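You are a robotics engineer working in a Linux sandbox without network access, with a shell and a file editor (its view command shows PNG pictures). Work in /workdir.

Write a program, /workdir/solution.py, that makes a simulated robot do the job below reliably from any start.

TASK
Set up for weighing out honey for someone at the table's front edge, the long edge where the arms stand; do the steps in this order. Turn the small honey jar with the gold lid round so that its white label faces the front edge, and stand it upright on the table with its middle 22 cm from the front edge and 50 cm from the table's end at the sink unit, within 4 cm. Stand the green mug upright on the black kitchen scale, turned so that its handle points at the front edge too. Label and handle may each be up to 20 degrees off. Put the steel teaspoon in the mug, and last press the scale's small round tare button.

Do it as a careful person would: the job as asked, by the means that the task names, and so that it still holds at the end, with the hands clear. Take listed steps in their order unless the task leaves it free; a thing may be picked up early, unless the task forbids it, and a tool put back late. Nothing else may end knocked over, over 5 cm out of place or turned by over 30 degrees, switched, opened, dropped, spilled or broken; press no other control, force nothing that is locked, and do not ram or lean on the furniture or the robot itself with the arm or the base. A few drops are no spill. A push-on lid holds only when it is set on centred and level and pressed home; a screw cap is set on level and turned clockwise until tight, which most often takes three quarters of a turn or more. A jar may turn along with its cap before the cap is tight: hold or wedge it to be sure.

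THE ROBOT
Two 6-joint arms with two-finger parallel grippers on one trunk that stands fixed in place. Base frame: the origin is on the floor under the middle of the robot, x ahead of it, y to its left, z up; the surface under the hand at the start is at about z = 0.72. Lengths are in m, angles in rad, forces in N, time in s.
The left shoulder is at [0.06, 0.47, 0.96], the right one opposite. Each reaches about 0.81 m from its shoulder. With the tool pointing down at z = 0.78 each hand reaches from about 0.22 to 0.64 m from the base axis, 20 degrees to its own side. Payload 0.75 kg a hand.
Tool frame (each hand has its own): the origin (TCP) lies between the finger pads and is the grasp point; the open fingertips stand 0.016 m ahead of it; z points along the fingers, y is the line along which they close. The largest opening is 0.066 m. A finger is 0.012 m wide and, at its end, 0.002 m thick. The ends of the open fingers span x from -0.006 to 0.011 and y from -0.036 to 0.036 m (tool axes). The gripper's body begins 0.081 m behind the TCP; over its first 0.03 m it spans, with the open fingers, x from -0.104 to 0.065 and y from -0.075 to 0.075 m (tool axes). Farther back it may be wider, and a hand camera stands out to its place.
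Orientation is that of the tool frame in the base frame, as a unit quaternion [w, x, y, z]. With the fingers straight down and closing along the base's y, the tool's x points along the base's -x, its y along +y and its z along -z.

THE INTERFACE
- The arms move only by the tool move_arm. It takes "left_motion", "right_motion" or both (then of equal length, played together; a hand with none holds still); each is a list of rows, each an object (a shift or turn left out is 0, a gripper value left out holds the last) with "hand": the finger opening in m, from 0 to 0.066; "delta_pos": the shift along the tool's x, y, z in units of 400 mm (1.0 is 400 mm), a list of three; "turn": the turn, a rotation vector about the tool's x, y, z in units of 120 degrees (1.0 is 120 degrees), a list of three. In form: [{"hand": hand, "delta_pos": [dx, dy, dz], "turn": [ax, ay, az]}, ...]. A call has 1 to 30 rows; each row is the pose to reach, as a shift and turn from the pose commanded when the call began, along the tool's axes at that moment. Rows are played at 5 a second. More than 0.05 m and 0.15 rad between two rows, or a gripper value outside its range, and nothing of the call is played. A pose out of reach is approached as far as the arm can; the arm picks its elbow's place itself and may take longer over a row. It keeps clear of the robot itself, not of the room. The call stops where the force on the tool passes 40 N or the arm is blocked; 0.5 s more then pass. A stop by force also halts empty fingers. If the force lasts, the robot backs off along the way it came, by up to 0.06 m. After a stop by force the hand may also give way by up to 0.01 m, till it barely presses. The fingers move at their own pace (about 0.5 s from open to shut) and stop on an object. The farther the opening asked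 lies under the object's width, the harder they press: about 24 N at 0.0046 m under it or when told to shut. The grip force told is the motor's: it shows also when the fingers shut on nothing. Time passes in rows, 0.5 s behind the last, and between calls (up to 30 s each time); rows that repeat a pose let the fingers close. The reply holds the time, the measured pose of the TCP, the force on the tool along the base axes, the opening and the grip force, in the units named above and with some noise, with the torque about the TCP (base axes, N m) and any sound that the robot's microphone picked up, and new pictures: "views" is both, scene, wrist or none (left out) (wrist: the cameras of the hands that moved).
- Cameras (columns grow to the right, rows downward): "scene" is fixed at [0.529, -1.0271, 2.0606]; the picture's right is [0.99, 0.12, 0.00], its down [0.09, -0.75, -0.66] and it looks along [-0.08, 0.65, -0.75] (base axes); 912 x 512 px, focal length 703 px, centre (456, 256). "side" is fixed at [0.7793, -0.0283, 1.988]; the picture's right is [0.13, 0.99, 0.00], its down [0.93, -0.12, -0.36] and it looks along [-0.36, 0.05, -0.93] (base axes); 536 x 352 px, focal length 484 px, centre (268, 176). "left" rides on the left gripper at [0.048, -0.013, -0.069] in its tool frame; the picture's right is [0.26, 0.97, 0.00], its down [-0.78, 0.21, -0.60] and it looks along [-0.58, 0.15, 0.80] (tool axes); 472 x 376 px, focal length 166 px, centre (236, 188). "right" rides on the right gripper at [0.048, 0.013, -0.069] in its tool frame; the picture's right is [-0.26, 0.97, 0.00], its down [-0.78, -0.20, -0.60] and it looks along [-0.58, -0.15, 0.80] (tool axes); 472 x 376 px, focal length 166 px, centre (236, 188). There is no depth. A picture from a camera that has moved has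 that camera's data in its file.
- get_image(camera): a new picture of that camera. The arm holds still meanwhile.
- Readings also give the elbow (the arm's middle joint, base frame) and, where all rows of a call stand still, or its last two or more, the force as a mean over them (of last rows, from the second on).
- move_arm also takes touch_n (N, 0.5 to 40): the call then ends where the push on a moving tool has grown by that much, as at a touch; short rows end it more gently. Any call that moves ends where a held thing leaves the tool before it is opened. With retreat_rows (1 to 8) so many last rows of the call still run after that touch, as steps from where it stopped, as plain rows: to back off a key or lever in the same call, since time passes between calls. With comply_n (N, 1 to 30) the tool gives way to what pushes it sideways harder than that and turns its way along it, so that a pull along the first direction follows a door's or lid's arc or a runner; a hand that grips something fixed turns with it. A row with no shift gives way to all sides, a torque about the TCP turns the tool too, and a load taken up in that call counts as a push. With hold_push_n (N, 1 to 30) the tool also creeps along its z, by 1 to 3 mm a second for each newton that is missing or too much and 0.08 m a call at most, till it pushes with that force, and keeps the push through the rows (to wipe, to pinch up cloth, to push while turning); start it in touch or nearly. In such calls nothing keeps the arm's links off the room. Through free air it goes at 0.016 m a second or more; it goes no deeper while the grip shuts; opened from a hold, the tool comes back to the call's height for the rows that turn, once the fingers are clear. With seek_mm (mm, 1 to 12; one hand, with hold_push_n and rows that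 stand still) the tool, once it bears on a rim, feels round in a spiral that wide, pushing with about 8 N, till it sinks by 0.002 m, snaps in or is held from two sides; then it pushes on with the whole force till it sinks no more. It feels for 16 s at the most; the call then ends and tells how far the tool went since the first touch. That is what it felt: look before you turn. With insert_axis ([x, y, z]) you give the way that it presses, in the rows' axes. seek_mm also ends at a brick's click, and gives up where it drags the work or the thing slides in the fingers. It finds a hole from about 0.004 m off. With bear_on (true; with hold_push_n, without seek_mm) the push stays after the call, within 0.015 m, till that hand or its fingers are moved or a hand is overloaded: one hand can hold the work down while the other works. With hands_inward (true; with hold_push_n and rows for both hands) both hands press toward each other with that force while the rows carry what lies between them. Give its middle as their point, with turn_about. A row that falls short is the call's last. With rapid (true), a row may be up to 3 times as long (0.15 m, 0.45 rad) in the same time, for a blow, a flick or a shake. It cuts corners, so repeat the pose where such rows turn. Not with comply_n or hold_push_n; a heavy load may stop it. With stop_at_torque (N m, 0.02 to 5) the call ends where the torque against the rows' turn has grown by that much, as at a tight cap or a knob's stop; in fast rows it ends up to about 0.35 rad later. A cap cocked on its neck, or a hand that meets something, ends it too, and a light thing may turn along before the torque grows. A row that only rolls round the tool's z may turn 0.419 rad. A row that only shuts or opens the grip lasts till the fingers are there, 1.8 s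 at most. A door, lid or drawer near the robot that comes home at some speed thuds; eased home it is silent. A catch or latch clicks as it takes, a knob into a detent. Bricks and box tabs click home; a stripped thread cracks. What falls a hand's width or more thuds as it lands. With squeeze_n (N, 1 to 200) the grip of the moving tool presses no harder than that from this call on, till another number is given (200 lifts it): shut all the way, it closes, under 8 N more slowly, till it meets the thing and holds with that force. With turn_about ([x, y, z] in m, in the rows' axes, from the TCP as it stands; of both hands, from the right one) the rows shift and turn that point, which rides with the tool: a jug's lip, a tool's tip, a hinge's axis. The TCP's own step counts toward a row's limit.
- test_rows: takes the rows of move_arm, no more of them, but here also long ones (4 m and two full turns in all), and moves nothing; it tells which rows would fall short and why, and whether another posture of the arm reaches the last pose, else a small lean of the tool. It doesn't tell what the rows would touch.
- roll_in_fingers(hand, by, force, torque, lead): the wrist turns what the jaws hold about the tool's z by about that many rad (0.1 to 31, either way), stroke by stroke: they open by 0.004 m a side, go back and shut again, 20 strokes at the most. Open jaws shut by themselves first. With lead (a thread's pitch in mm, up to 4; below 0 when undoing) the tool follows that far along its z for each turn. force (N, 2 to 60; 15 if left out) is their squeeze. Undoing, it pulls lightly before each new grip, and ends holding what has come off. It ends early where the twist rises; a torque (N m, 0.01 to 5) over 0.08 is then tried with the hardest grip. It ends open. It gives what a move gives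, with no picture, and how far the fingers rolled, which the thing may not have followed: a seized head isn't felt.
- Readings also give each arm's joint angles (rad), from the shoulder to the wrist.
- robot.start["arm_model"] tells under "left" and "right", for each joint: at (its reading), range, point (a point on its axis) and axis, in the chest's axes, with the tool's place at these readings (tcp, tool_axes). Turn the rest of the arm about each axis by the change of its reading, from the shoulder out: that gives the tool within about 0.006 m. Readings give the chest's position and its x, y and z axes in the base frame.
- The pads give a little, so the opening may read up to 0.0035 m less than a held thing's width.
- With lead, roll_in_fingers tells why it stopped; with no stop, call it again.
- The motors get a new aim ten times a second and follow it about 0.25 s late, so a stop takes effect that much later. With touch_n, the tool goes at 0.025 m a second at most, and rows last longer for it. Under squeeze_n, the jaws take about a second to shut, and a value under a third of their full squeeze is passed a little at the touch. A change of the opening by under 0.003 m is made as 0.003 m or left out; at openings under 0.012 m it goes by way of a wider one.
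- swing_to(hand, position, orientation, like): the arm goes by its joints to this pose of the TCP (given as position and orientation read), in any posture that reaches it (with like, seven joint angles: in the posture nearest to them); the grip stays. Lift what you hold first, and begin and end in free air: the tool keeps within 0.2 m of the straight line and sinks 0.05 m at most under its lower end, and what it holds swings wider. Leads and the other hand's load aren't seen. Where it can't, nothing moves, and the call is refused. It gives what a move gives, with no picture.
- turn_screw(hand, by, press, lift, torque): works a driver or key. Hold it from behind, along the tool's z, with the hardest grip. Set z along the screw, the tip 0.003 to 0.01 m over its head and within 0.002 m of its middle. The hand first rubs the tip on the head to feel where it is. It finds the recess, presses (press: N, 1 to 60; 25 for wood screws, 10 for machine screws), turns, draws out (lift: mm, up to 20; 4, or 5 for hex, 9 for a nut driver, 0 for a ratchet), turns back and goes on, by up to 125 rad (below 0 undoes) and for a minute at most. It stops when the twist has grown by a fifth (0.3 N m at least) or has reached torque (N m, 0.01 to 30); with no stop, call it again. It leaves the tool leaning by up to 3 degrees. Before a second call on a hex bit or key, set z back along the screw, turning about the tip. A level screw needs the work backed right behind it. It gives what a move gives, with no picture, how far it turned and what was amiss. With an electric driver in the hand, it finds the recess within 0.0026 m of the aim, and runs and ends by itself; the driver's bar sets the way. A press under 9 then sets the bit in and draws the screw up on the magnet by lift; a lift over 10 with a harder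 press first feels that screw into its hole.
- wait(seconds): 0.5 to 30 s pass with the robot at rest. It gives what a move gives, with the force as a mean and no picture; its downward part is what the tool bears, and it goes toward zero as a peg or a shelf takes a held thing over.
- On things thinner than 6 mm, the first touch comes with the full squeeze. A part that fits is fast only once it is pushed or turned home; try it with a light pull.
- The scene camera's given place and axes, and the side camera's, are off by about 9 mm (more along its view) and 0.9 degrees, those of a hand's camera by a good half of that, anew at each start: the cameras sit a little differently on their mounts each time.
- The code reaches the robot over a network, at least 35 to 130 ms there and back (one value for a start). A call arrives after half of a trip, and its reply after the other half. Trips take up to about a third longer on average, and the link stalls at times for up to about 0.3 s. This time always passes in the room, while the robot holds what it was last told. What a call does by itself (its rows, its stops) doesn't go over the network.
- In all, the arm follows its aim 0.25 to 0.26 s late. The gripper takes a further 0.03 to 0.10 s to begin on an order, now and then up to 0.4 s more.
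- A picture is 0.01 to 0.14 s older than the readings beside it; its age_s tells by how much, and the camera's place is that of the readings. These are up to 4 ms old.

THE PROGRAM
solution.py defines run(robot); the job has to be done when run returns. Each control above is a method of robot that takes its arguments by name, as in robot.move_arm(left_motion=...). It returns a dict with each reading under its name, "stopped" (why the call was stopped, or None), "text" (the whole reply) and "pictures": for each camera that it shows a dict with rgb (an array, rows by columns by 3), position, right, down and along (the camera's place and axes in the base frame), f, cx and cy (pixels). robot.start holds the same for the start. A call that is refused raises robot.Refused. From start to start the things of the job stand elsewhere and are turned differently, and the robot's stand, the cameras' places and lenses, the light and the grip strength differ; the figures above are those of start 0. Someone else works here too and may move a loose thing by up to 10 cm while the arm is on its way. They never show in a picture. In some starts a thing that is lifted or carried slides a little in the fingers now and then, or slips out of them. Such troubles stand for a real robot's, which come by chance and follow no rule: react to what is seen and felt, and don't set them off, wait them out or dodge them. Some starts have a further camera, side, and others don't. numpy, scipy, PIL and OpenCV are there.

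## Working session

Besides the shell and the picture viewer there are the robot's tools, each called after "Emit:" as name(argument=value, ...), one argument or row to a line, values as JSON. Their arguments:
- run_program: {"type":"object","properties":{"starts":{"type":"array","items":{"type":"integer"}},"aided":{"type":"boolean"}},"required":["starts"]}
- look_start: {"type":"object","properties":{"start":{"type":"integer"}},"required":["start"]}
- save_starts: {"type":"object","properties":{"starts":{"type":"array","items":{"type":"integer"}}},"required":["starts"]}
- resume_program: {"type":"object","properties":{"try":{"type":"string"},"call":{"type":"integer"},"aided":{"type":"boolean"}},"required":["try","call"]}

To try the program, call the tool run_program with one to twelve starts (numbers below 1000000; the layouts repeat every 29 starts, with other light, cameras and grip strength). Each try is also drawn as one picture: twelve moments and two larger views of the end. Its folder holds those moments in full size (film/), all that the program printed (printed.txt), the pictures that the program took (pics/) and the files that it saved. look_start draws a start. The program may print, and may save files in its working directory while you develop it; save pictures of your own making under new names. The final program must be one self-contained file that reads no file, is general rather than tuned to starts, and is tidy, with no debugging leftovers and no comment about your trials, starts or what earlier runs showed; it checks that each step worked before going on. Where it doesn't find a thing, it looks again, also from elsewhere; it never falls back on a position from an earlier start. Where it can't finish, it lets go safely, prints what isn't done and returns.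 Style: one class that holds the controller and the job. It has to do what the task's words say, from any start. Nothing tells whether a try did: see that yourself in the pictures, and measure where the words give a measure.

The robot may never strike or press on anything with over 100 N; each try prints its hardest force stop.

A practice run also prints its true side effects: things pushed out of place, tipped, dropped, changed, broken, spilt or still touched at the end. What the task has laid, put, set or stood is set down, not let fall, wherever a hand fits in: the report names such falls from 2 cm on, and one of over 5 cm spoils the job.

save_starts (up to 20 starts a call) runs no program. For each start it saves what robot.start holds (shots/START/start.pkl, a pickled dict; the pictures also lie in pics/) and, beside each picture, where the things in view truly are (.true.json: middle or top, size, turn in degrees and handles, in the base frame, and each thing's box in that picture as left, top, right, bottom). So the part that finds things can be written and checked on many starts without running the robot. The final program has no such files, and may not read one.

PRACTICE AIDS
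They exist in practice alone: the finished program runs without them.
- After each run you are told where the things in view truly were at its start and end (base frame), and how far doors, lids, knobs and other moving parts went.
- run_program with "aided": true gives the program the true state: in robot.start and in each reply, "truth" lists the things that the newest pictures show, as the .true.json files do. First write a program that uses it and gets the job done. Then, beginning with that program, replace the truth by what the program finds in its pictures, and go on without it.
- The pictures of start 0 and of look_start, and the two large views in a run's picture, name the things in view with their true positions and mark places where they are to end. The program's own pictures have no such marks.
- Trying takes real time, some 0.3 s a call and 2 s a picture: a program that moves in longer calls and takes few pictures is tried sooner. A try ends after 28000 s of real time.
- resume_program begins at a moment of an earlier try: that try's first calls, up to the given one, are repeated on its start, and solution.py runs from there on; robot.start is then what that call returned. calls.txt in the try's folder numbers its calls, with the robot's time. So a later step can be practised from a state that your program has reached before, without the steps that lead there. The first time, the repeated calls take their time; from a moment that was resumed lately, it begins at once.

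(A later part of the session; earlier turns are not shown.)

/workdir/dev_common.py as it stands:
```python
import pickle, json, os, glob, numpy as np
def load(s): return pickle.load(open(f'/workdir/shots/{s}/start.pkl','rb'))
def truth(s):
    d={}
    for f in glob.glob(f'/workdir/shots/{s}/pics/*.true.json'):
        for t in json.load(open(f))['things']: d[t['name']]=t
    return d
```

```bash
cd /workdir; mkdir -p v; python3 -c "
from dev_common import *
from PIL import Image
for k,ss in enumerate([[0,1,2,3],[4,6,9,11],[13,14,23,28]]):
    im=Image.new('RGB',(1824,1024))
    for i,s in enumerate(ss):
        im.paste(Image.fromarray(load(s)['pictures']['scene']['rgb']),((i%2)*912,(i//2)*512))
    im.save(f'v/sc{k}.png')
for s in range(40):
    p=load(s)['pictures']; 
    print(s,[(c,np.round(p[c]['position'],2).tolist(),np.round(p[c]['along'],2).tolist(),p[c]['f'],p[c]['rgb'].shape[:2]) for c in ['scene','side'] if c in p], p['left']['f'],p['right']['f'],p['left']['rgb'].shape)
"
```

```text
0 [('scene', [0.53, -1.03, 2.06], [-0.08, 0.65, -0.75], 703.4, (512, 912)), ('side', [0.78, -0.03, 1.99], [-0.36, 0.05, -0.93], 483.6, (352, 536))] 165.9 165.9 (376, 472, 3)
1 [('scene', [0.69, 0.28, 1.56], [-0.45, -0.3, -0.84], 584.9, (512, 912)), ('side', [0.54, -0.29, 2.0], [-0.17, 0.21, -0.96], 483.6, (352, 536))] 165.9 165.9 (376, 472, 3)
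2 [('scene', [0.55, -0.34, 1.56], [-0.18, 0.49, -0.85], 517.5, (512, 912)), ('side', [0.29, 0.21, 1.72], [0.0, -0.14, -0.99], 372.4, (352, 536))] 165.9 165.9 (376, 472, 3)
3 [('scene', [0.83, 0.4, 1.47], [-0.5, -0.47, -0.73], 592.7, (512, 912)), ('side', [0.57, -0.13, 1.74], [-0.15, 0.11, -0.98], 333.3, (352, 536))] 165.9 165.9 (376, 472, 3)
4 [('scene', [0.76, -0.39, 1.61], [-0.39, 0.41, -0.82], 557.6, (512, 912)), ('side', [0.42, 0.21, 1.91], [-0.09, -0.17, -0.98], 483.6, (352, 536))] 165.9 165.9 (376, 472, 3)
5 [('scene', [0.41, -0.6, 1.49], [-0.09, 0.64, -0.76], 534.1, (512, 912)), ('side', [0.46, -0.1, 2.09], [-0.11, 0.08, -0.99], 474.7, (352, 536))] 165.9 165.9 (376, 472, 3)
6 [('scene', [0.71, 0.31, 1.61], [-0.38, -0.42, -0.83], 651.7, (512, 912)), ('side', [0.52, 0.06, 2.13], [-0.12, -0.13, -0.98], 483.6, (352, 536))] 165.9 165.9 (376, 472, 3)
7 [('scene', [0.61, -0.54, 1.42], [-0.34, 0.62, -0.71], 531.6, (512, 912)), ('side', [-0.48, -0.91, 1.9], [0.52, 0.59, -0.62], 483.6, (352, 536))] 165.9 165.9 (376, 472, 3)
8 [('scene', [0.66, -0.54, 1.55], [-0.26, 0.6, -0.76], 553.0, (512, 912)), ('side', [0.69, 0.25, 2.06], [-0.27, -0.23, -0.93], 483.6, (352, 536))] 165.9 165.9 (376, 472, 3)
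9 [('scene', [0.81, 1.1, 1.8], [-0.34, -0.65, -0.68], 703.4, (512, 912)), ('side', [0.74, 0.01, 1.81], [-0.35, 0.01, -0.94], 466.5, (352, 536))] 165.9 165.9 (376, 472, 3)
10 [('scene', [0.28, 0.8, 1.35], [0.08, -0.78, -0.62], 618.2, (512, 912)), ('side', [0.7, -0.0, 2.03], [-0.25, 0.1, -0.96], 483.6, (352, 536))] 165.9 165.9 (376, 472, 3)
11 [('scene', [0.14, -0.58, 1.58], [0.22, 0.63, -0.75], 604.3, (512, 912)), ('side', [0.34, 0.52, 1.89], [-0.01, -0.38, -0.93], 445.6, (352, 536))] 165.9 165.9 (376, 472, 3)
12 [('scene', [0.66, -0.45, 1.51], [-0.37, 0.49, -0.79], 536.9, (512, 912)), ('side', [0.5, 0.14, 1.72], [-0.25, -0.13, -0.96], 439.3, (352, 536))] 165.9 165.9 (376, 472, 3)
13 [('scene', [0.79, 0.66, 1.34], [-0.48, -0.63, -0.62], 620.7, (512, 912)), ('side', [0.51, 0.18, 1.71], [-0.2, -0.14, -0.97], 367.8, (352, 536))] 165.9 165.9 (376, 472, 3)
14 [('scene', [0.69, 0.28, 1.59], [-0.41, -0.37, -0.83], 599.9, (512, 912)), ('side', [-0.0, -0.22, 2.02], [0.32, 0.15, -0.93], 483.6, (352, 536))] 165.9 165.9 (376, 472, 3)
15 [('scene', [0.73, 0.55, 1.35], [-0.51, -0.62, -0.59], 691.9, (512, 912)), ('side', [0.73, 0.06, 2.01], [-0.34, -0.08, -0.94], 483.6, (352, 536))] 165.9 165.9 (376, 472, 3)
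16 [('scene', [0.79, -0.19, 1.62], [-0.47, 0.25, -0.85], 511.3, (512, 912)), ('side', [0.6, 0.3, 2.08], [-0.17, -0.24, -0.96], 483.6, (352, 536))] 165.9 165.9 (376, 472, 3)
17 [('scene', [0.39, 0.6, 1.48], [-0.08, -0.64, -0.76], 629.7, (512, 912)), ('side', [0.58, 0.03, 1.69], [-0.33, -0.02, -0.95], 443.4, (352, 536))] 165.9 165.9 (376, 472, 3)
18 [('scene', [0.43, 0.93, 1.65], [-0.11, -0.71, -0.69], 703.4, (512, 912)), ('side', [0.4, 0.27, 2.08], [-0.03, -0.19, -0.98], 483.6, (352, 536))] 165.9 165.9 (376, 472, 3)
19 [('scene', [0.69, 0.46, 1.54], [-0.4, -0.44, -0.8], 649.0, (512, 912)), ('side', [0.24, 0.07, 2.1], [0.12, 0.0, -0.99], 483.6, (352, 536))] 165.9 165.9 (376, 472, 3)
20 [('scene', [0.66, 0.66, 1.4], [-0.41, -0.63, -0.66], 648.2, (512, 912)), ('side', [0.58, -0.03, 1.74], [-0.3, 0.04, -0.95], 466.9, (352, 536))] 165.9 165.9 (376, 472, 3)
21 [('scene', [0.41, 0.73, 1.35], [-0.1, -0.76, -0.65], 594.6, (512, 912)), ('side', [0.63, -0.09, 1.69], [-0.28, 0.16, -0.95], 351.8, (352, 536))] 165.9 165.9 (376, 472, 3)
22 [('scene', [0.47, 0.72, 1.45], [-0.17, -0.66, -0.73], 569.3, (512, 912)), ('side', [0.75, 0.01, 2.03], [-0.32, 0.04, -0.95], 483.6, (352, 536))] 165.9 165.9 (376, 472, 3)
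23 [('scene', [0.3, 0.69, 1.52], [0.1, -0.61, -0.79], 619.7, (512, 912)), ('side', [0.43, 0.11, 1.76], [-0.12, -0.04, -0.99], 378.3, (352, 536))] 165.9 165.9 (376, 472, 3)
24 [('scene', [0.51, 1.12, 2.01], [-0.12, -0.68, -0.72], 703.4, (512, 912)), ('side', [0.41, 0.09, 1.74], [-0.14, -0.1, -0.99], 429.3, (352, 536))] 165.9 165.9 (376, 472, 3)
25 [('scene', [0.68, 0.69, 1.32], [-0.4, -0.73, -0.56], 564.7, (512, 912)), ('side', [0.62, 0.05, 1.72], [-0.35, -0.06, -0.94], 450.7, (352, 536))] 165.9 165.9 (376, 472, 3)
26 [('scene', [0.7, 0.68, 1.32], [-0.41, -0.68, -0.61], 538.6, (512, 912)), ('side', [0.63, -0.06, 1.69], [-0.25, 0.17, -0.96], 373.1, (352, 536))] 165.9 165.9 (376, 472, 3)
27 [('scene', [0.81, 0.87, 1.47], [-0.54, -0.65, -0.54], 703.4, (512, 912)), ('side', [0.25, 0.53, 1.84], [0.07, -0.43, -0.9], 483.6, (352, 536))] 165.9 165.9 (376, 472, 3)
28 [('scene', [0.6, 0.79, 1.36], [-0.3, -0.71, -0.63], 629.4, (512, 912)), ('side', [0.59, 0.08, 1.72], [-0.27, 0.03, -0.96], 418.7, (352, 536))] 165.9 165.9 (376, 472, 3)
29 [('scene', [0.37, -0.85, 1.72], [0.01, 0.69, -0.72], 703.4, (512, 912)), ('side', [0.32, 0.11, 2.1], [-0.0, -0.07, -1.0], 483.6, (352, 536))] 165.9 165.9 (376, 472, 3)
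30 [('scene', [0.27, 1.01, 1.95], [0.02, -0.65, -0.76], 703.4, (512, 912)), ('side', [0.59, 0.47, 1.79], [-0.31, -0.25, -0.92], 392.6, (352, 536))] 165.9 165.9 (376, 472, 3)
31 [('scene', [0.68, -0.45, 1.42], [-0.42, 0.56, -0.71], 568.5, (512, 912)), ('side', [0.24, 0.11, 1.74], [0.13, -0.02, -0.99], 434.2, (352, 536))] 165.9 165.9 (376, 472, 3)
32 [('scene', [0.77, 0.28, 1.62], [-0.42, -0.34, -0.85], 587.2, (512, 912)), ('side', [0.49, -0.04, 2.14], [-0.11, -0.02, -0.99], 483.6, (352, 536))] 165.9 165.9 (376, 472, 3)
33 [('scene', [0.7, 0.39, 1.55], [-0.43, -0.44, -0.79], 634.7, (512, 912)), ('side', [0.66, -0.07, 2.06], [-0.27, 0.05, -0.96], 483.6, (352, 536))] 165.9 165.9 (376, 472, 3)
34 [('scene', [0.36, -0.71, 1.84], [-0.03, 0.57, -0.82], 703.4, (512, 912)), ('side', [0.36, -0.14, 2.07], [-0.03, 0.11, -0.99], 467.0, (352, 536))] 165.9 165.9 (376, 472, 3)
35 [('scene', [0.56, 0.59, 1.42], [-0.24, -0.73, -0.65], 645.9, (512, 912)), ('side', [0.3, -0.14, 1.81], [0.08, 0.03, -1.0], 393.2, (352, 536))] 165.9 165.9 (376, 472, 3)
36 [('scene', [-0.27, 0.85, 1.52], [0.47, -0.68, -0.56], 703.4, (512, 912)), ('side', [0.53, 0.1, 1.69], [-0.28, -0.09, -0.96], 422.2, (352, 536))] 165.9 165.9 (376, 472, 3)
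37 [('scene', [0.74, 0.51, 1.49], [-0.5, -0.51, -0.7], 702.4, (512, 912)), ('side', [0.5, -0.03, 1.78], [-0.22, 0.04, -0.98], 395.3, (352, 536))] 165.9 165.9 (376, 472, 3)
38 [('scene', [0.82, 0.86, 1.51], [-0.39, -0.72, -0.58], 703.4, (512, 912)), ('side', [0.3, 0.21, 1.9], [0.08, -0.18, -0.98], 437.3, (352, 536))] 165.9 165.9 (376, 472, 3)
39 [('scene', [0.78, 0.36, 1.55], [-0.46, -0.31, -0.83], 504.5, (512, 912)), ('side', [0.5, 0.82, 1.82], [-0.12, -0.56, -0.82], 483.6, (352, 536))] 165.9 165.9 (376, 472, 3)
```

View /workdir/v/sc0.png

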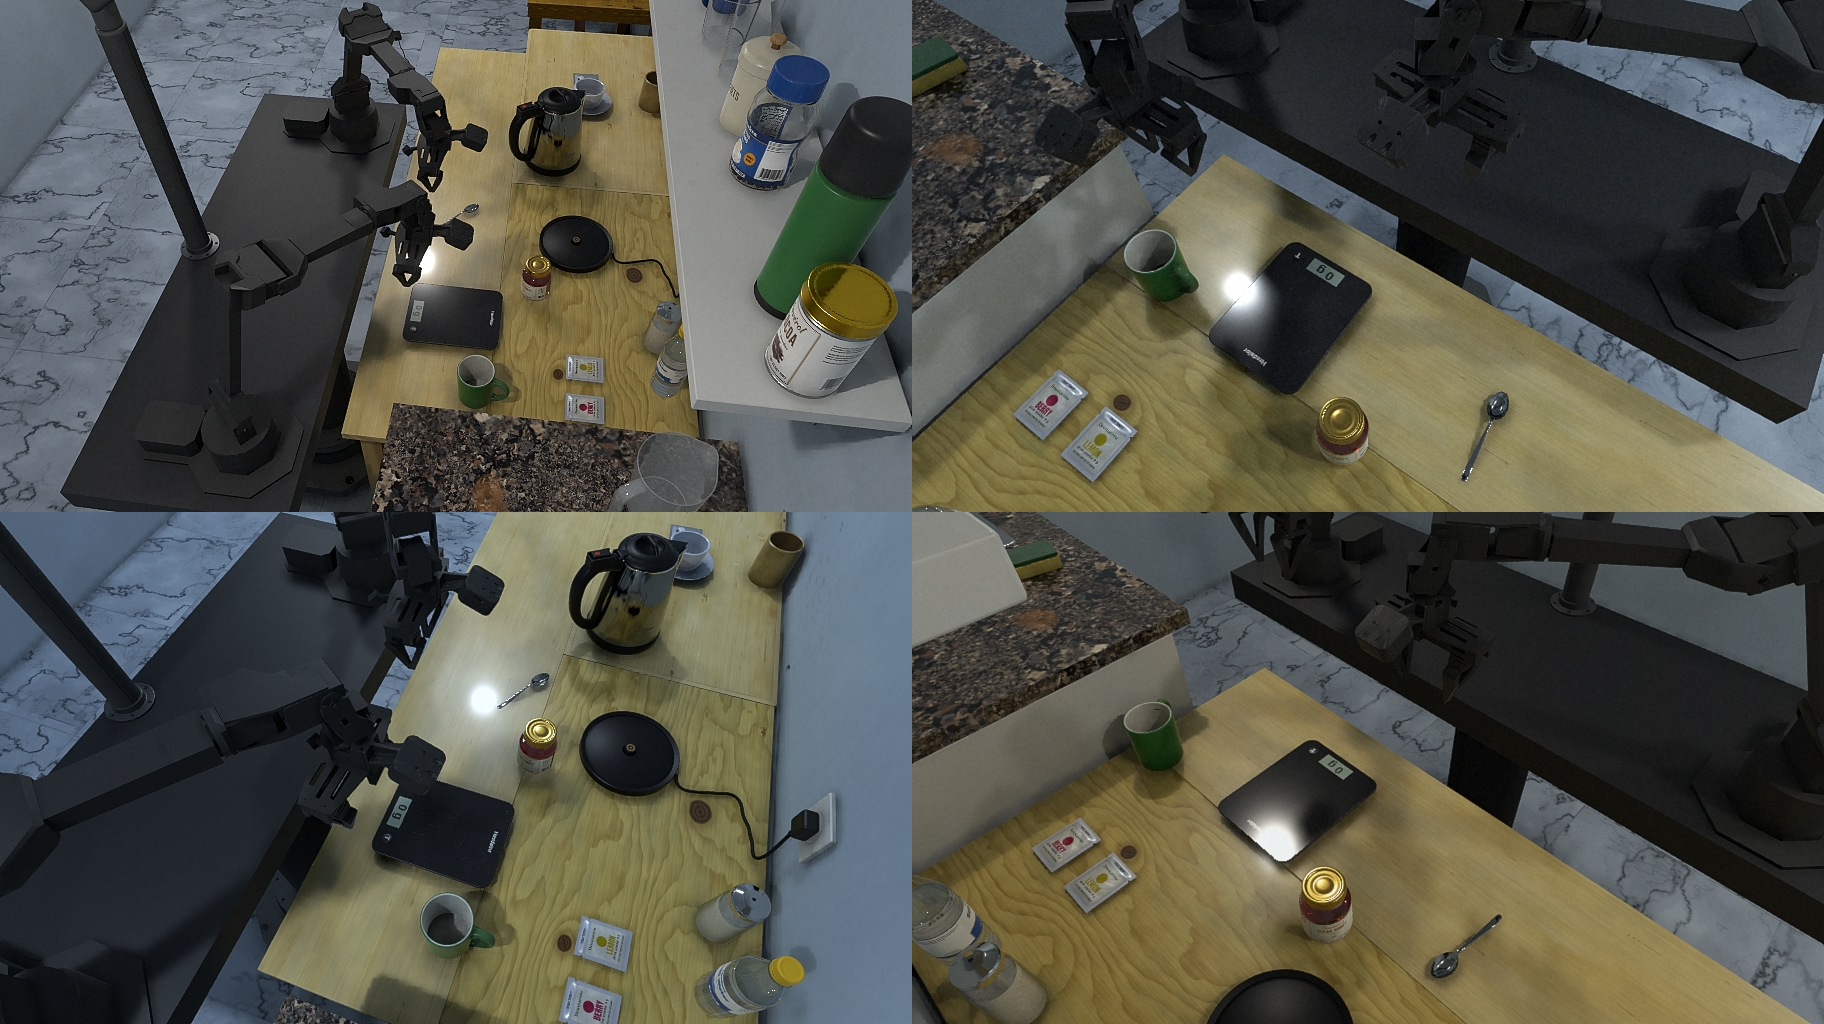

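View /workdir/v/sc1.png

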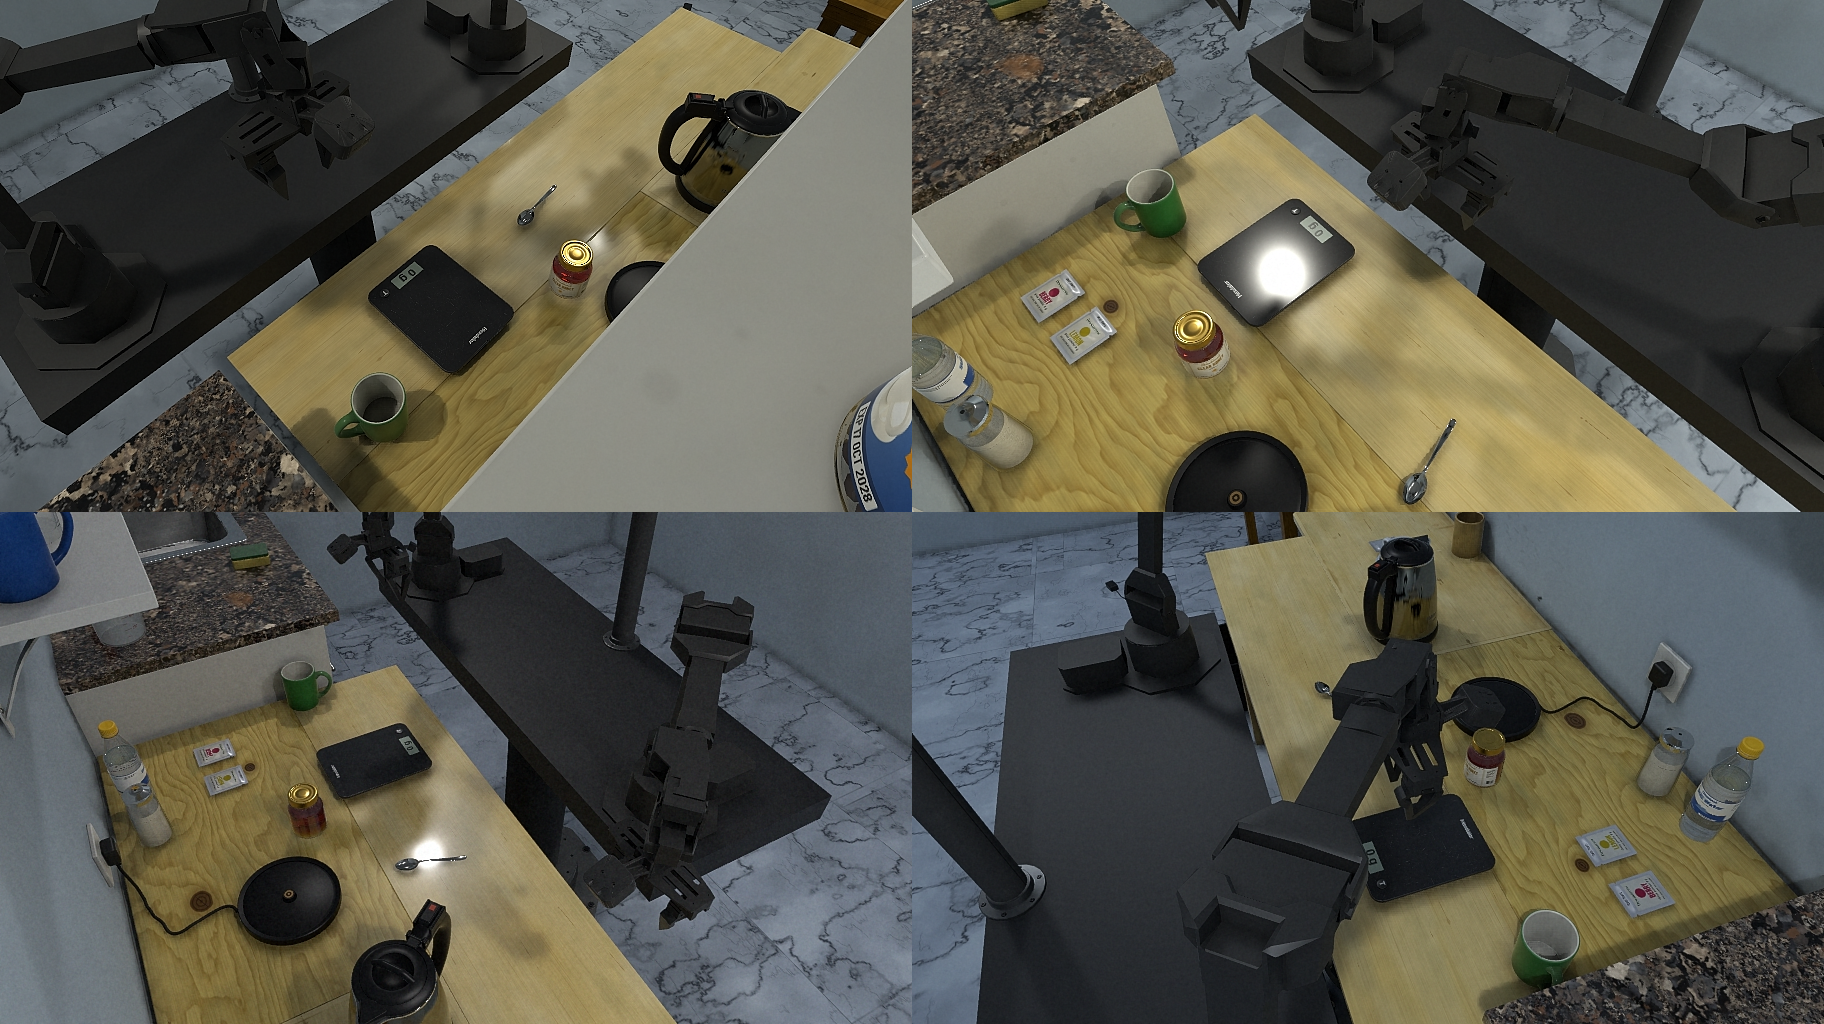

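```bash
cd /workdir; python3 -c "
from dev_common import *
from PIL import Image
import cv2
def proj(p,X):
    d=np.array(X)-p['position']; z=d@p['along']; return p['cx']+p['f']*(d@p['right'])/z, p['cy']+p['f']*(d@p['down'])/z, z
im=Image.new('RGB',(1800,1000))
for i in range(29):
    p=load(i)['pictures']['scene']; t=truth(i)
    u,v,z=proj(p,t['honey jar']['centre']); r=0.085*p['f']/z
    c=cv2.getRectSubPix(p['rgb'],(int(2*r),int(2*r)),(u,v)); c=cv2.resize(c,(225,250-25),interpolation=cv2.INTER_CUBIC)
    d=p['position']-t['honey jar']['centre']; a=(np.degrees(np.arctan2(d[1],d[0]))-t['honey jar']['yaw']+180)%360-180
    cv2.putText(c,'%d rel %d'%(i,a),(3,15),0,0.5,(255,0,255),1)
    im.paste(Image.fromarray(c),((i%8)*225,(i//8)*225))
im.crop((0,0,1800,900)).save('v/jars.png')
im=Image.new('RGB',(472*4,376*2))
for i,s in enumerate([1,2,3,6]):
    for j,c in enumerate(['left','right']):
        im.paste(Image.fromarray(load(s)['pictures'][c]['rgb']),(i*472,j*376))
im.save('v/hands.png')
"
```

```text
(no output)
```

View /workdir/v/jars.png

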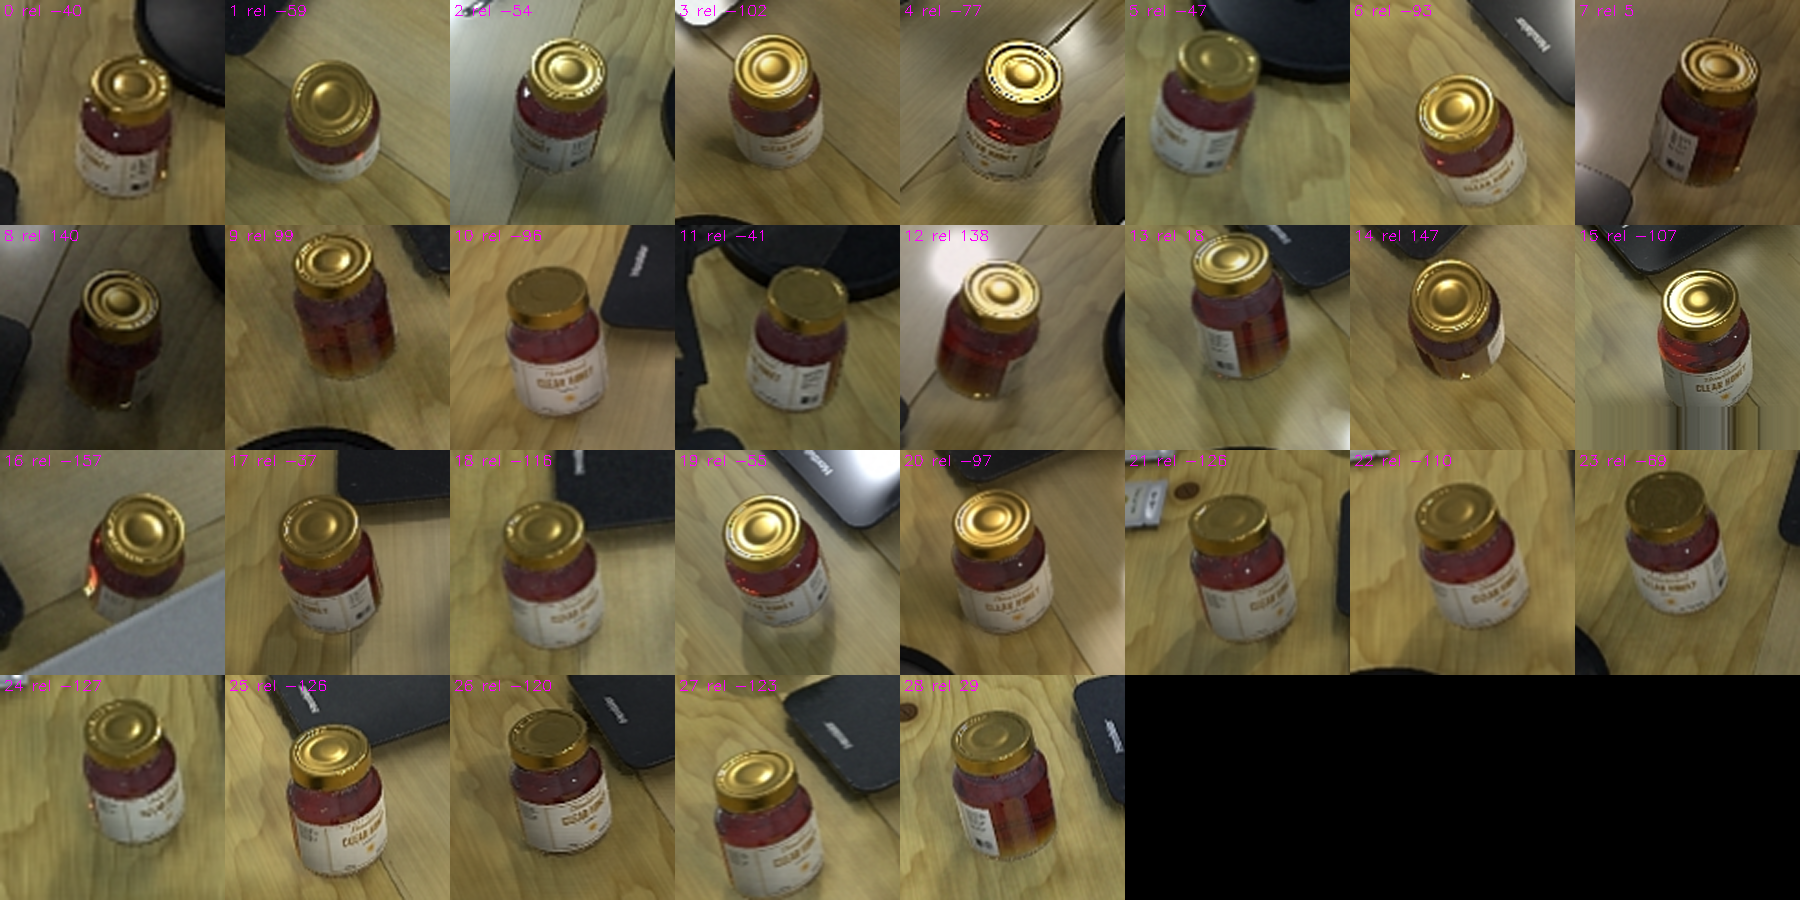

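View /workdir/v/hands.png

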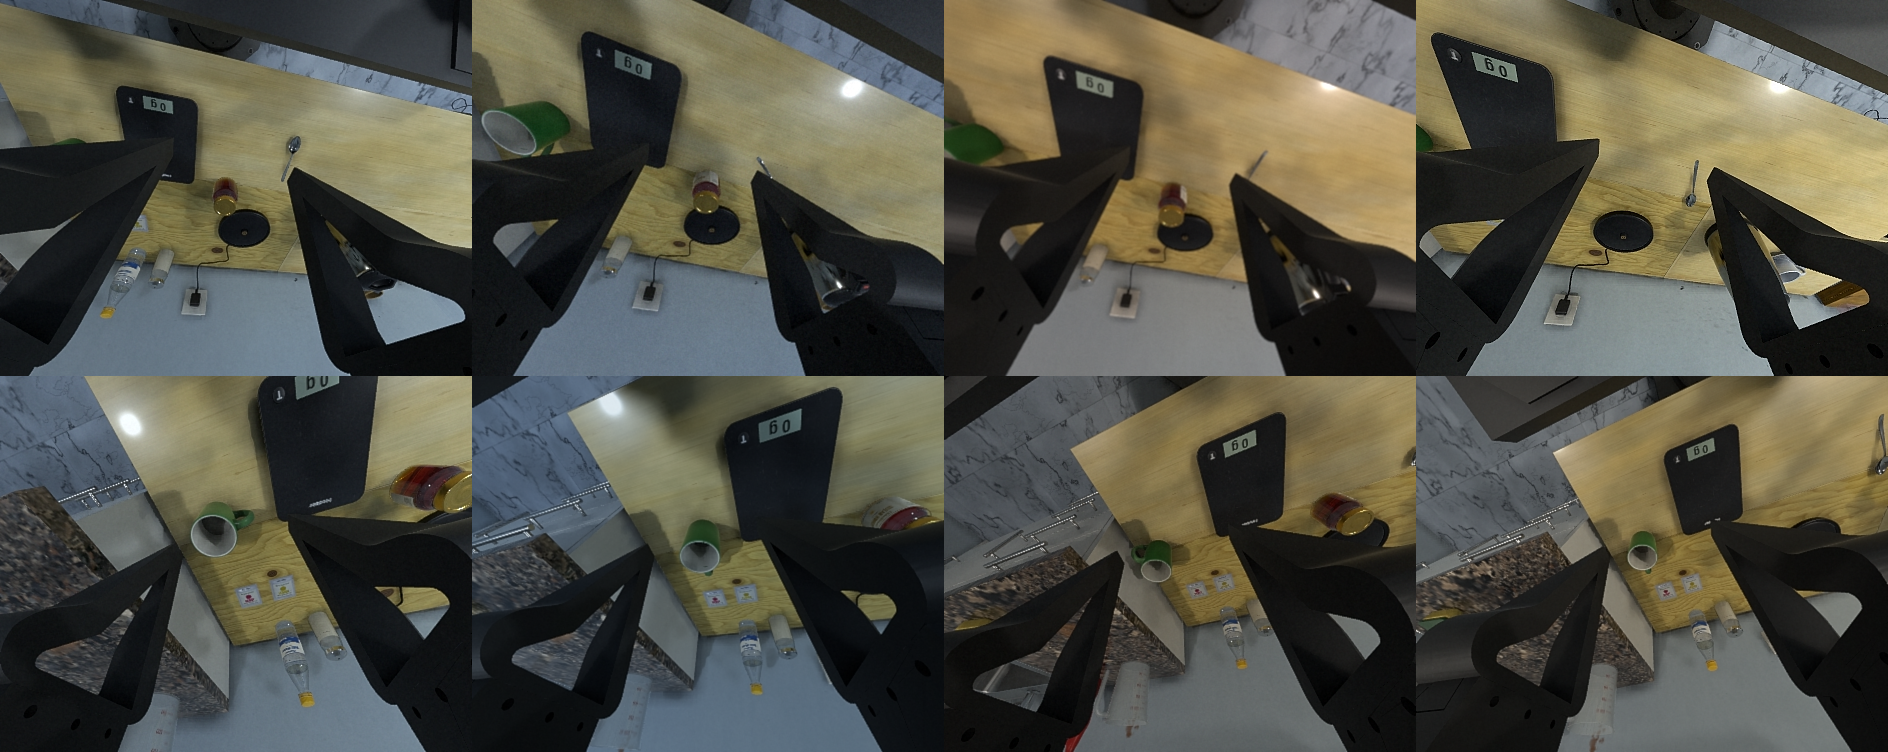

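```bash
cd /workdir
cat > base.py <<'E'
import numpy as np, pickle
from scipy.spatial.transform import Rotation as Rot

def rot(v): return Rot.from_rotvec(v).as_matrix()
def rotvec(R): return Rot.from_matrix(R).as_rotvec()
def pose(R,p):
    T=np.eye(4); T[:3,:3]=R; T[:3,3]=p; return T
def wrap(a): return (a+np.pi)%(2*np.pi)-np.pi
def tool_axes(yaw, tilt=0., lean_dir=None):
    """yaw: direction in which tool -x points; tilt: z leans toward lean_dir"""
    R=rot([0,0,yaw])@np.diag([-1.,1,-1])
    d=yaw if lean_dir is None else lean_dir
    return rot(tilt*np.array([np.sin(d),-np.cos(d),0]))@R

class Arm:
    def __init__(s, start, side):
        m=start['arm_model'][side]; s.side=side
        C=np.array(start['chest axes']).T; c=np.array(start['chest position'])
        s.idx=[0,1,3,4,5,6]
        s.at=np.array(m['at'])[s.idx]; s.range=np.array(m['range'])[s.idx]
        s.pt=np.array(m['point'])[s.idx]@C.T+c; s.ax=np.array(m['axis'])[s.idx]@C.T
        s.ax/=np.linalg.norm(s.ax,axis=1)[:,None]
        s.T0=pose(Rot.from_matrix(C@np.array(m['tool_axes']).T).as_matrix(), C@m['tcp']+c)
    def fk(s,q,frames=False):
        T=np.eye(4); A=[];P=[]
        for i in range(6):
            A.append(T[:3,:3]@s.ax[i]); P.append(T[:3,:3]@s.pt[i]+T[:3,3])
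            R=rot(s.ax[i]*(q[i]-s.at[i])); T=T@pose(R,s.pt[i]-R@s.pt[i])
        T=T@s.T0
        return (T,np.array(A),np.array(P)) if frames else T
    def ik(s,T,q):
        q=np.array(q,float)
        for _ in range(100):
            F,A,P=s.fk(q,True)
            e=np.r_[T[:3,3]-F[:3,3],0.2*rotvec(T[:3,:3]@F[:3,:3].T)]
            if np.linalg.norm(e)<1e-5: return q if (q>s.range[:,0]+.05).all() and (q<s.range[:,1]-.05).all() else None
            J=np.vstack([np.cross(A,F[:3,3]-P).T,0.2*A.T])
            d=np.linalg.solve(J.T@J+1e-4*np.eye(6),J.T@e); q+=d*min(1,0.3/np.abs(d).max())
        return None

class Base:
    def __init__(s, robot):
        s.r=robot; s.last=robot.start; s.arm={h:Arm(robot.start,h) for h in('left','right')}; s.log=[]
    def q(s,h): return np.array(s.last[h+'_joint angles'])[[0,1,3,4,5,6]]
    def T(s,h):
        o=s.last[h+'_orientation']; return pose(Rot.from_quat([*o[1:],o[0]]).as_matrix(),s.last[h+'_position'])
    def play(s,h,Ts,hand=None,**kw):
        T0=s.T(h)
        while Ts:
            rows=[]
            for T in Ts[:18]:
                D=np.linalg.inv(T0)@T
                row={'delta_pos':(D[:3,3]/.4).tolist(),'turn':(rotvec(D[:3,:3])/np.radians(120)).tolist()}
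                if hand is not None: row['hand']=hand
                rows.append(row)
            s.last=s.r.move_arm(**{h+'_motion':rows},**kw)
            if s.last['stopped']: print('stopped',s.last['stopped']); break
            T0=Ts[:18][-1]; Ts=Ts[18:]
        return s.last
    def line(s,h,T,step=.035,astep=.12,**kw):
        A=s.T(h); v=rotvec(A[:3,:3].T@T[:3,:3]); d=T[:3,3]-A[:3,3]
        n=int(max(np.linalg.norm(d)/step,np.linalg.norm(v)/astep))+1
        return s.play(h,[pose(A[:3,:3]@rot(v*k/n),A[:3,3]+d*k/n) for k in range(1,n+1)],**kw)
    def joint(s,h,T,seed=None,**kw):
        a=s.arm[h]; q0=s.q(h); q1=a.ik(T,q0 if seed is None else seed)
        if q1 is None: print('no ik'); return None
        n=2
        while True:
            Ts=[a.fk(q0+(q1-q0)*k/n) for k in range(n+1)]
            if all(np.linalg.norm(x[:3,3]-y[:3,3])<.04 and np.linalg.norm(rotvec(x[:3,:3].T@y[:3,:3]))<.13 for x,y in zip(Ts,Ts[1:])): break
            n+=1
        return s.play(h,Ts[1:],**kw)
    def snap(s,cam,tag=None):
        r=s.r.get_image(camera=cam)
        d=dict(s.last); d['pictures']=r['pictures']; d['img_reply']={k:v for k,v in r.items() if k!='pictures'}; d['tag']=tag; s.log.append(d); return r['pictures'][cam]
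    def save(s):
        pickle.dump({'start':s.r.start,'log':s.log},open('log.pkl','wb'))
E
cat > exp1.py <<'E'
def run(robot):
    b=Base(robot); rng=np.random.default_rng(1)
    th={t['name']:t for t in robot.start['truth']} if isinstance(robot.start['truth'],list) else None
    if th is None: print(robot.start['truth']); return
    sc=np.array(th['kitchen scale']['centre'])
    try:
      for h,o,sg in (('left','right',1),('right','left',-1)):
        b.joint(o,pose(tool_axes(0),[.28,-sg*.47,1.05]))
        n=0
        while n<12:
            p=np.array([sc[0]+rng.uniform(-.1,.05),sc[1]+sg*rng.uniform(0.0,.15),rng.uniform(.9,1.0)])
            yaw=-sg*rng.uniform(-.3,1.8); 
            T=pose(tool_axes(yaw,rng.uniform(0,.6),-sg*.9+rng.uniform(-1,1)),p)
            if b.arm[h].ik(T,b.q(h)) is None: continue
            n+=1
            b.joint(h,T); b.last=robot.wait(seconds=0.5)
            print(h,np.round(p,3),np.round(b.T(h)[:3,3]-p,4),np.round(np.degrees(rotvec(b.T(h)[:3,:3]@T[:3,:3].T)),1),np.round(b.arm[h].fk(b.q(h))[:3,3]-b.T(h)[:3,3],4),b.last[h+'_force'])
            b.snap(h,h)
        print(b.last['text']); print(b.log[-1]['img_reply'].keys())
    finally: b.save()
E
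cat base.py exp1.py > solution.py
```

```text
(no output)
```

Emit:
run_program(
  starts=[0],
  aided=true,
)

```text
start 0: the program ran to its end; ended at 82 s after 74 calls; force stops 0; side effects: none; picture: runs/003_start0/film.png
truly, at the start (base frame, m): honey jar middle [0.585, 0.06, 0.768], turned -52.0 degrees; pale worktable top top [0.578, 0.36, 0.72], turned -90.0 degrees; mug middle [0.489, -0.249, 0.767], turned -18.0 degrees; kitchen scale pan top [0.418, -0.05, 0.738], turned -90.0 degrees; teaspoon middle [0.367, 0.281, 0.727], turned 44.0 degrees; kitchen scale tare button middle [0.314, -0.105, 0.739], slid to -0.0 (shut 0.0, open 0.002); kitchen scale middle [0.4, -0.05, 0.729], turned -90.0 degrees; lid middle [0.585, 0.06, 0.812], turned -52.0 degrees; tear strip middle [0.671, -0.151, 0.725], turned -90.0 degrees; kettle switch middle [0.522, 0.498, 0.937], turned to 0.0 degrees (shut 0.0, open 14.0)
truly, at the end (base frame, m): honey jar middle [0.585, 0.06, 0.768], turned -52.0 degrees; pale worktable top top [0.578, 0.36, 0.72], turned -90.0 degrees; mug middle [0.489, -0.249, 0.767], turned -18.0 degrees; kitchen scale pan top [0.418, -0.05, 0.738], turned -90.0 degrees; teaspoon middle [0.367, 0.281, 0.727], turned 44.0 degrees; kitchen scale tare button middle [0.314, -0.105, 0.739], slid to -0.0 (shut 0.0, open 0.002); kitchen scale middle [0.4, -0.05, 0.729], turned -90.0 degrees; kettle switch middle [0.522, 0.498, 0.937], turned to 0.0 degrees (shut 0.0, open 14.0); lid middle [0.585, 0.06, 0.812], turned -52.0 degrees; tear strip middle [0.671, -0.151, 0.725], turned -90.0 degrees; tear strip middle [0.672, -0.25, 0.725], turned -90.0 degrees; drink sachet middle [0.712, -0.15, 0.725], turned -90.0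 degrees; kettle lid middle [0.609, 0.559, 0.926], turned to -0.0 degrees (shut 0.0, open 78.0); drink sachet middle [0.713, -0.25, 0.725], turned -90.0 degrees; electric kettle middle [0.58, 0.539, 0.829], turned -145.0 degrees
truly, parts that move: kitchen scale tare button slides from 0 (shut) to 2 (open) mm: -0 at the start, -0 to -0 on the way, -0 at the end; kettle switch turns from 0 (shut) to 14 (open) degrees: 0 at the start, 0 to 0 on the way, 0 at the end; top left sink unit drawer slides from 0 (shut) to 475 (open) mm: 0 at the start, 0 to 0 on the way, 0 at the end; kettle lid turns from 0 (shut) to 78 (open) degrees: -0 at the start, -0 to -0 on the way, -0 at the end
ngles: [-0.012, -0.456, 0.0, 2.054, 0.012, 1.553, -0.01]
right_elbow: [-0.018, -0.4687, 1.2562]
chest position: [-0.0, 0.0, 0.9601]
chest axes: [[1.0, 0.0, 0.0], [0.0, 1.0, 0.0], [0.0, 0.0, 1.0]]
dict_keys(['stopped', 'text', 'taken', 'truth'])
right [ 0.434 -0.113  0.959] [-0.0015 -0.0038  0.0019] [-0.5 -0.1  0.5] [ 0.0001  0.0001 -0.    ] [-12.8, -10.3, -2.3]
right [ 0.424 -0.183  0.966] [ 0.0024  0.0032 -0.0107] [-0.5  0.8 -0.8] [ 0.0001 -0.0001 -0.0001] [13.5, 10.9, 0.7]
right [ 0.425 -0.059  0.983] [-0.0017 -0.0016  0.0116] [ 0.3 -1.4  0.5] [-0.0004  0.0001 -0.0006] [-14.3, -17.4, -7.1]
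right [ 0.404 -0.077  0.94 ] [-0.0009  0.0035 -0.0046] [-0.3  0.5  0.5] [ 0.0003 -0.      0.0007] [9.9, 11.3, 4.7]
right [ 0.316 -0.145  0.938] [ 0.0008 -0.001  -0.0039] [-0.4  0.3 -0.9] [ 0.0003 -0.0002 -0.0001] [10.3, 11.3, -0.2]
right [ 0.43  -0.145  0.981] [-0.005   0.0005  0.0091] [ 1.3 -0.5  0.9] [-0.0005 -0.0003 -0.0001] [-12.6, -12.2, -5.8]
right [ 0.449 -0.086  0.926] [ 0.0023 -0.0017 -0.0006] [-0.5 -0.1 -0.1] [-0.0001  0.0002 -0.0001] [-18.5, -16.4, -3.7]
right [ 0.405 -0.069  0.938] [ 0.0031 -0.0002 -0.0149] [-1.   1.1 -0.9] [-0.     -0.0004  0.0003] [11.7, 12.6, -0.9]
right [ 0.388 -0.176  0.973] [0.0005 0.003  0.0039] [ 0.6 -0.2  0.8] [ 0.0001 -0.0002  0.0002] [11.1, 12.3, -0.7]
right [ 0.316 -0.08   0.928] [-0.0003 -0.0053  0.009 ] [ 0.4 -1.3 -0.2] [-0.0002 -0.0002 -0.0004] [-7.8, -14.4, -2.4]
right [ 0.446 -0.166  0.979] [-0.002   0.0031 -0.0019] [ 0.   0.6 -0.1] [-0.0001 -0.0003  0.0002] [-17.2, -8.7, -5.2]
right [ 0.403 -0.125  0.908] [ 0.0029 -0.      0.0053] [ 0.5 -0.6  0. ] [ 0.0002 -0.0003  0.0001] [2.5, 1.4, 5.4]
time: 81.7
left_position: [0.2794, 0.473, 1.0509]
left_orientation: [0.007, 0.0, 1.0, -0.023]
left_force: [3.2, -0.3, -0.4]
left_mean force: [3.27, -0.06, 0.4]
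left_ft_torque: [0.04, -0.09, -0.03]
left_grip_width: 0.0659
left_finger_force: 0.0
left_joint angles: [-0.056, -0.471, 0.0, 2.054, 0.047, 1.546, -0.058]
left_elbow: [-0.023, 0.465, 1.2541]
right_position: [0.4063, -0.1251, 0.913]
right_orientation: [0.069, -0.354, 0.933, -0.01]
right_force: [2.5, 1.4, 5.4]
right_mean force: [2.72, 1.91, 5.85]
right_ft_torque: [-0.26, 0.32, -0.03]
right_grip_width: 0.0659
right_finger_force: 0.0
right_joint angles: [0.815, 0.438, 0.0, 1.457, -0.087, 1.133, 0.122]
right_elbow: [0.1841, -0.3381, 1.2061]
chest position: [-0.0, 0.0, 0.9601]
chest axes: [[1.0, 0.0, 0.0], [0.0, 1.0, 0.0], [0.0, 0.0, 1.0]]
dict_keys(['stopped', 'text', 'taken', 'truth'])
```

```bash
cd /workdir; ls runs/003_start0 runs/003_start0/pics | head -40; head -16 runs/003_start0/printed.txt; head -8 runs/003_start0/calls.txt; python3 -c "
import pickle,numpy as np
from PIL import Image
L=pickle.load(open('runs/003_start0/log.pkl','rb'))['log']
print({k:v for k,v in L[0]['img_reply'].items() if k!='truth'}); print(L[0]['img_reply']['truth'][:3]); print(L[0].keys())
im=Image.new('RGB',(472*4,376*3))
for i,d in enumerate(L[::2]):
    im.paste(Image.fromarray(d['pictures'][d['tag']]['rgb']),((i%4)*472,(i//4)*376))
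im.save('v/a.png')
"
```

```text
runs/003_start0:
calls.txt
film
film.png
log.pkl
pics
printed.txt
solution.py

runs/003_start0/pics:
000_left.json
000_left.png
000_right.json
000_right.png
000_scene.json
000_scene.png
000_side.json
000_side.png
005_left.json
005_left.png
009_left.json
009_left.png
012_left.json
012_left.png
016_left.json
016_left.png
019_left.json
019_left.png
023_left.json
023_left.png
026_left.json
026_left.png
030_left.json
030_left.png
033_left.json
033_left.png
037_left.json
037_left.png
040_left.json
040_left.png
left [0.377 0.093 0.914] [ 0.0003 -0.002   0.0084] [-0.6 -0.6  0.1] [0.0002 0.     0.0004] [2.1, -2.9, 6.5]
left [0.424 0.011 0.955] [-0.0008  0.0042 -0.0065] [ 0.6  0.6 -0.1] [ 0.0001  0.0004 -0.    ] [-11.6, 15.5, -1.2]
left [0.349 0.068 0.93 ] [ 0.0037 -0.0034 -0.014 ] [0.7 0.4 0.4] [-0.0002 -0.0001 -0.    ] [13.6, -16.3, -1.8]
left [ 0.331 -0.011  0.975] [-0.0037  0.0025  0.0157] [-0.8 -0.6 -0.6] [0.0004 0.0003 0.0002] [-9.3, 23.8, -7.6]
left [0.444 0.059 0.954] [-0.0016 -0.0012 -0.0005] [-0.1 -0.1  0.1] [0.0004 0.0003 0.0004] [-19.7, 21.9, -7.2]
left [ 0.377 -0.033  0.962] [ 0.0025  0.0018 -0.0004] [-0.1  0.3  0.5] [ 0.0001 -0.0002  0.0003] [0.9, -3.3, 4.3]
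left [0.306 0.029 0.946] [ 0.0004 -0.0006 -0.0143] [ 1.6  0.1 -0.5] [-0.0003  0.     -0.0002] [8.0, -17.4, -0.8]
left [ 0.389 -0.011  0.984] [-0.0026  0.0024  0.0158] [-1.6 -0.4 -0. ] [ 0.0002  0.     -0.0003] [-14.4, 22.7, -8.5]
left [0.322 0.073 0.968] [ 0.0018 -0.0021 -0.0131] [1.6 0.6 0.1] [-0.0004 -0.0006 -0.0005] [11.4, -17.8, 1.9]
left [ 0.329 -0.038  0.986] [-0.0005  0.0053  0.0084] [-0.4  0.1  0.6] [-0.0001  0.0003 -0.0003] [-4.3, 10.5, -3.9]
left [ 0.341 -0.049  0.965] [-0.0016 -0.0026  0.0088] [-0.8 -1.2 -1. ] [ 0.      0.0002 -0.    ] [-11.3, 16.5, -3.7]
left [0.332 0.046 0.981] [-0.0001 -0.0016 -0.0191] [1.4 1.6 0.5] [ 0.0005  0.0002 -0.0001] [-0.8, 0.8, -8.6]
time: 41.7
left_position: [0.3322, 0.0443, 0.9614]
left_orientation: [0.027, 0.756, 0.654, -0.006]
left_force: [-0.8, 0.8, -8.6]
1 2.8 s move_arm
2 6.2 s move_arm
3 7.2 s wait
4 7.3 s get_image
5 10.9 s move_arm
6 11.9 s wait
7 12.0 s get_image
8 14.2 s move_arm
{'stopped': None, 'text': 'taken', 'taken': ''}
[{'name': 'honey jar', 'centre': [0.585, 0.06, 0.768], 'size': [0.07, 0.07, 0.096], 'yaw': -52.0, 'tilt': 0, 'foot_top_z': [0.72, 0.816]}, {'name': 'pale worktable top', 'top': [0.578, 0.36, 0.72], 'size': [1.45, 0.735], 'yaw': -90.0}, {'name': 'mug', 'centre': [0.489, -0.249, 0.767], 'size': [0.116, 0.078, 0.095], 'yaw': -18.0, 'tilt': 0, 'foot_top_z': [0.72, 0.815], 'handles': [[0.54, -0.265, 0.775]]}]
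dict_keys(['stopped', 'text', 'time', 'left_position', 'left_orientation', 'left_force', 'left_mean force', 'left_ft_torque', 'left_grip_width', 'left_finger_force', 'left_joint angles', 'left_elbow', 'right_position', 'right_orientation', 'right_force', 'right_mean force', 'right_ft_torque', 'right_grip_width', 'right_finger_force', 'right_joint angles', 'right_elbow', 'chest position', 'chest axes', 'truth', 'pictures', 'img_reply', 'tag'])
```

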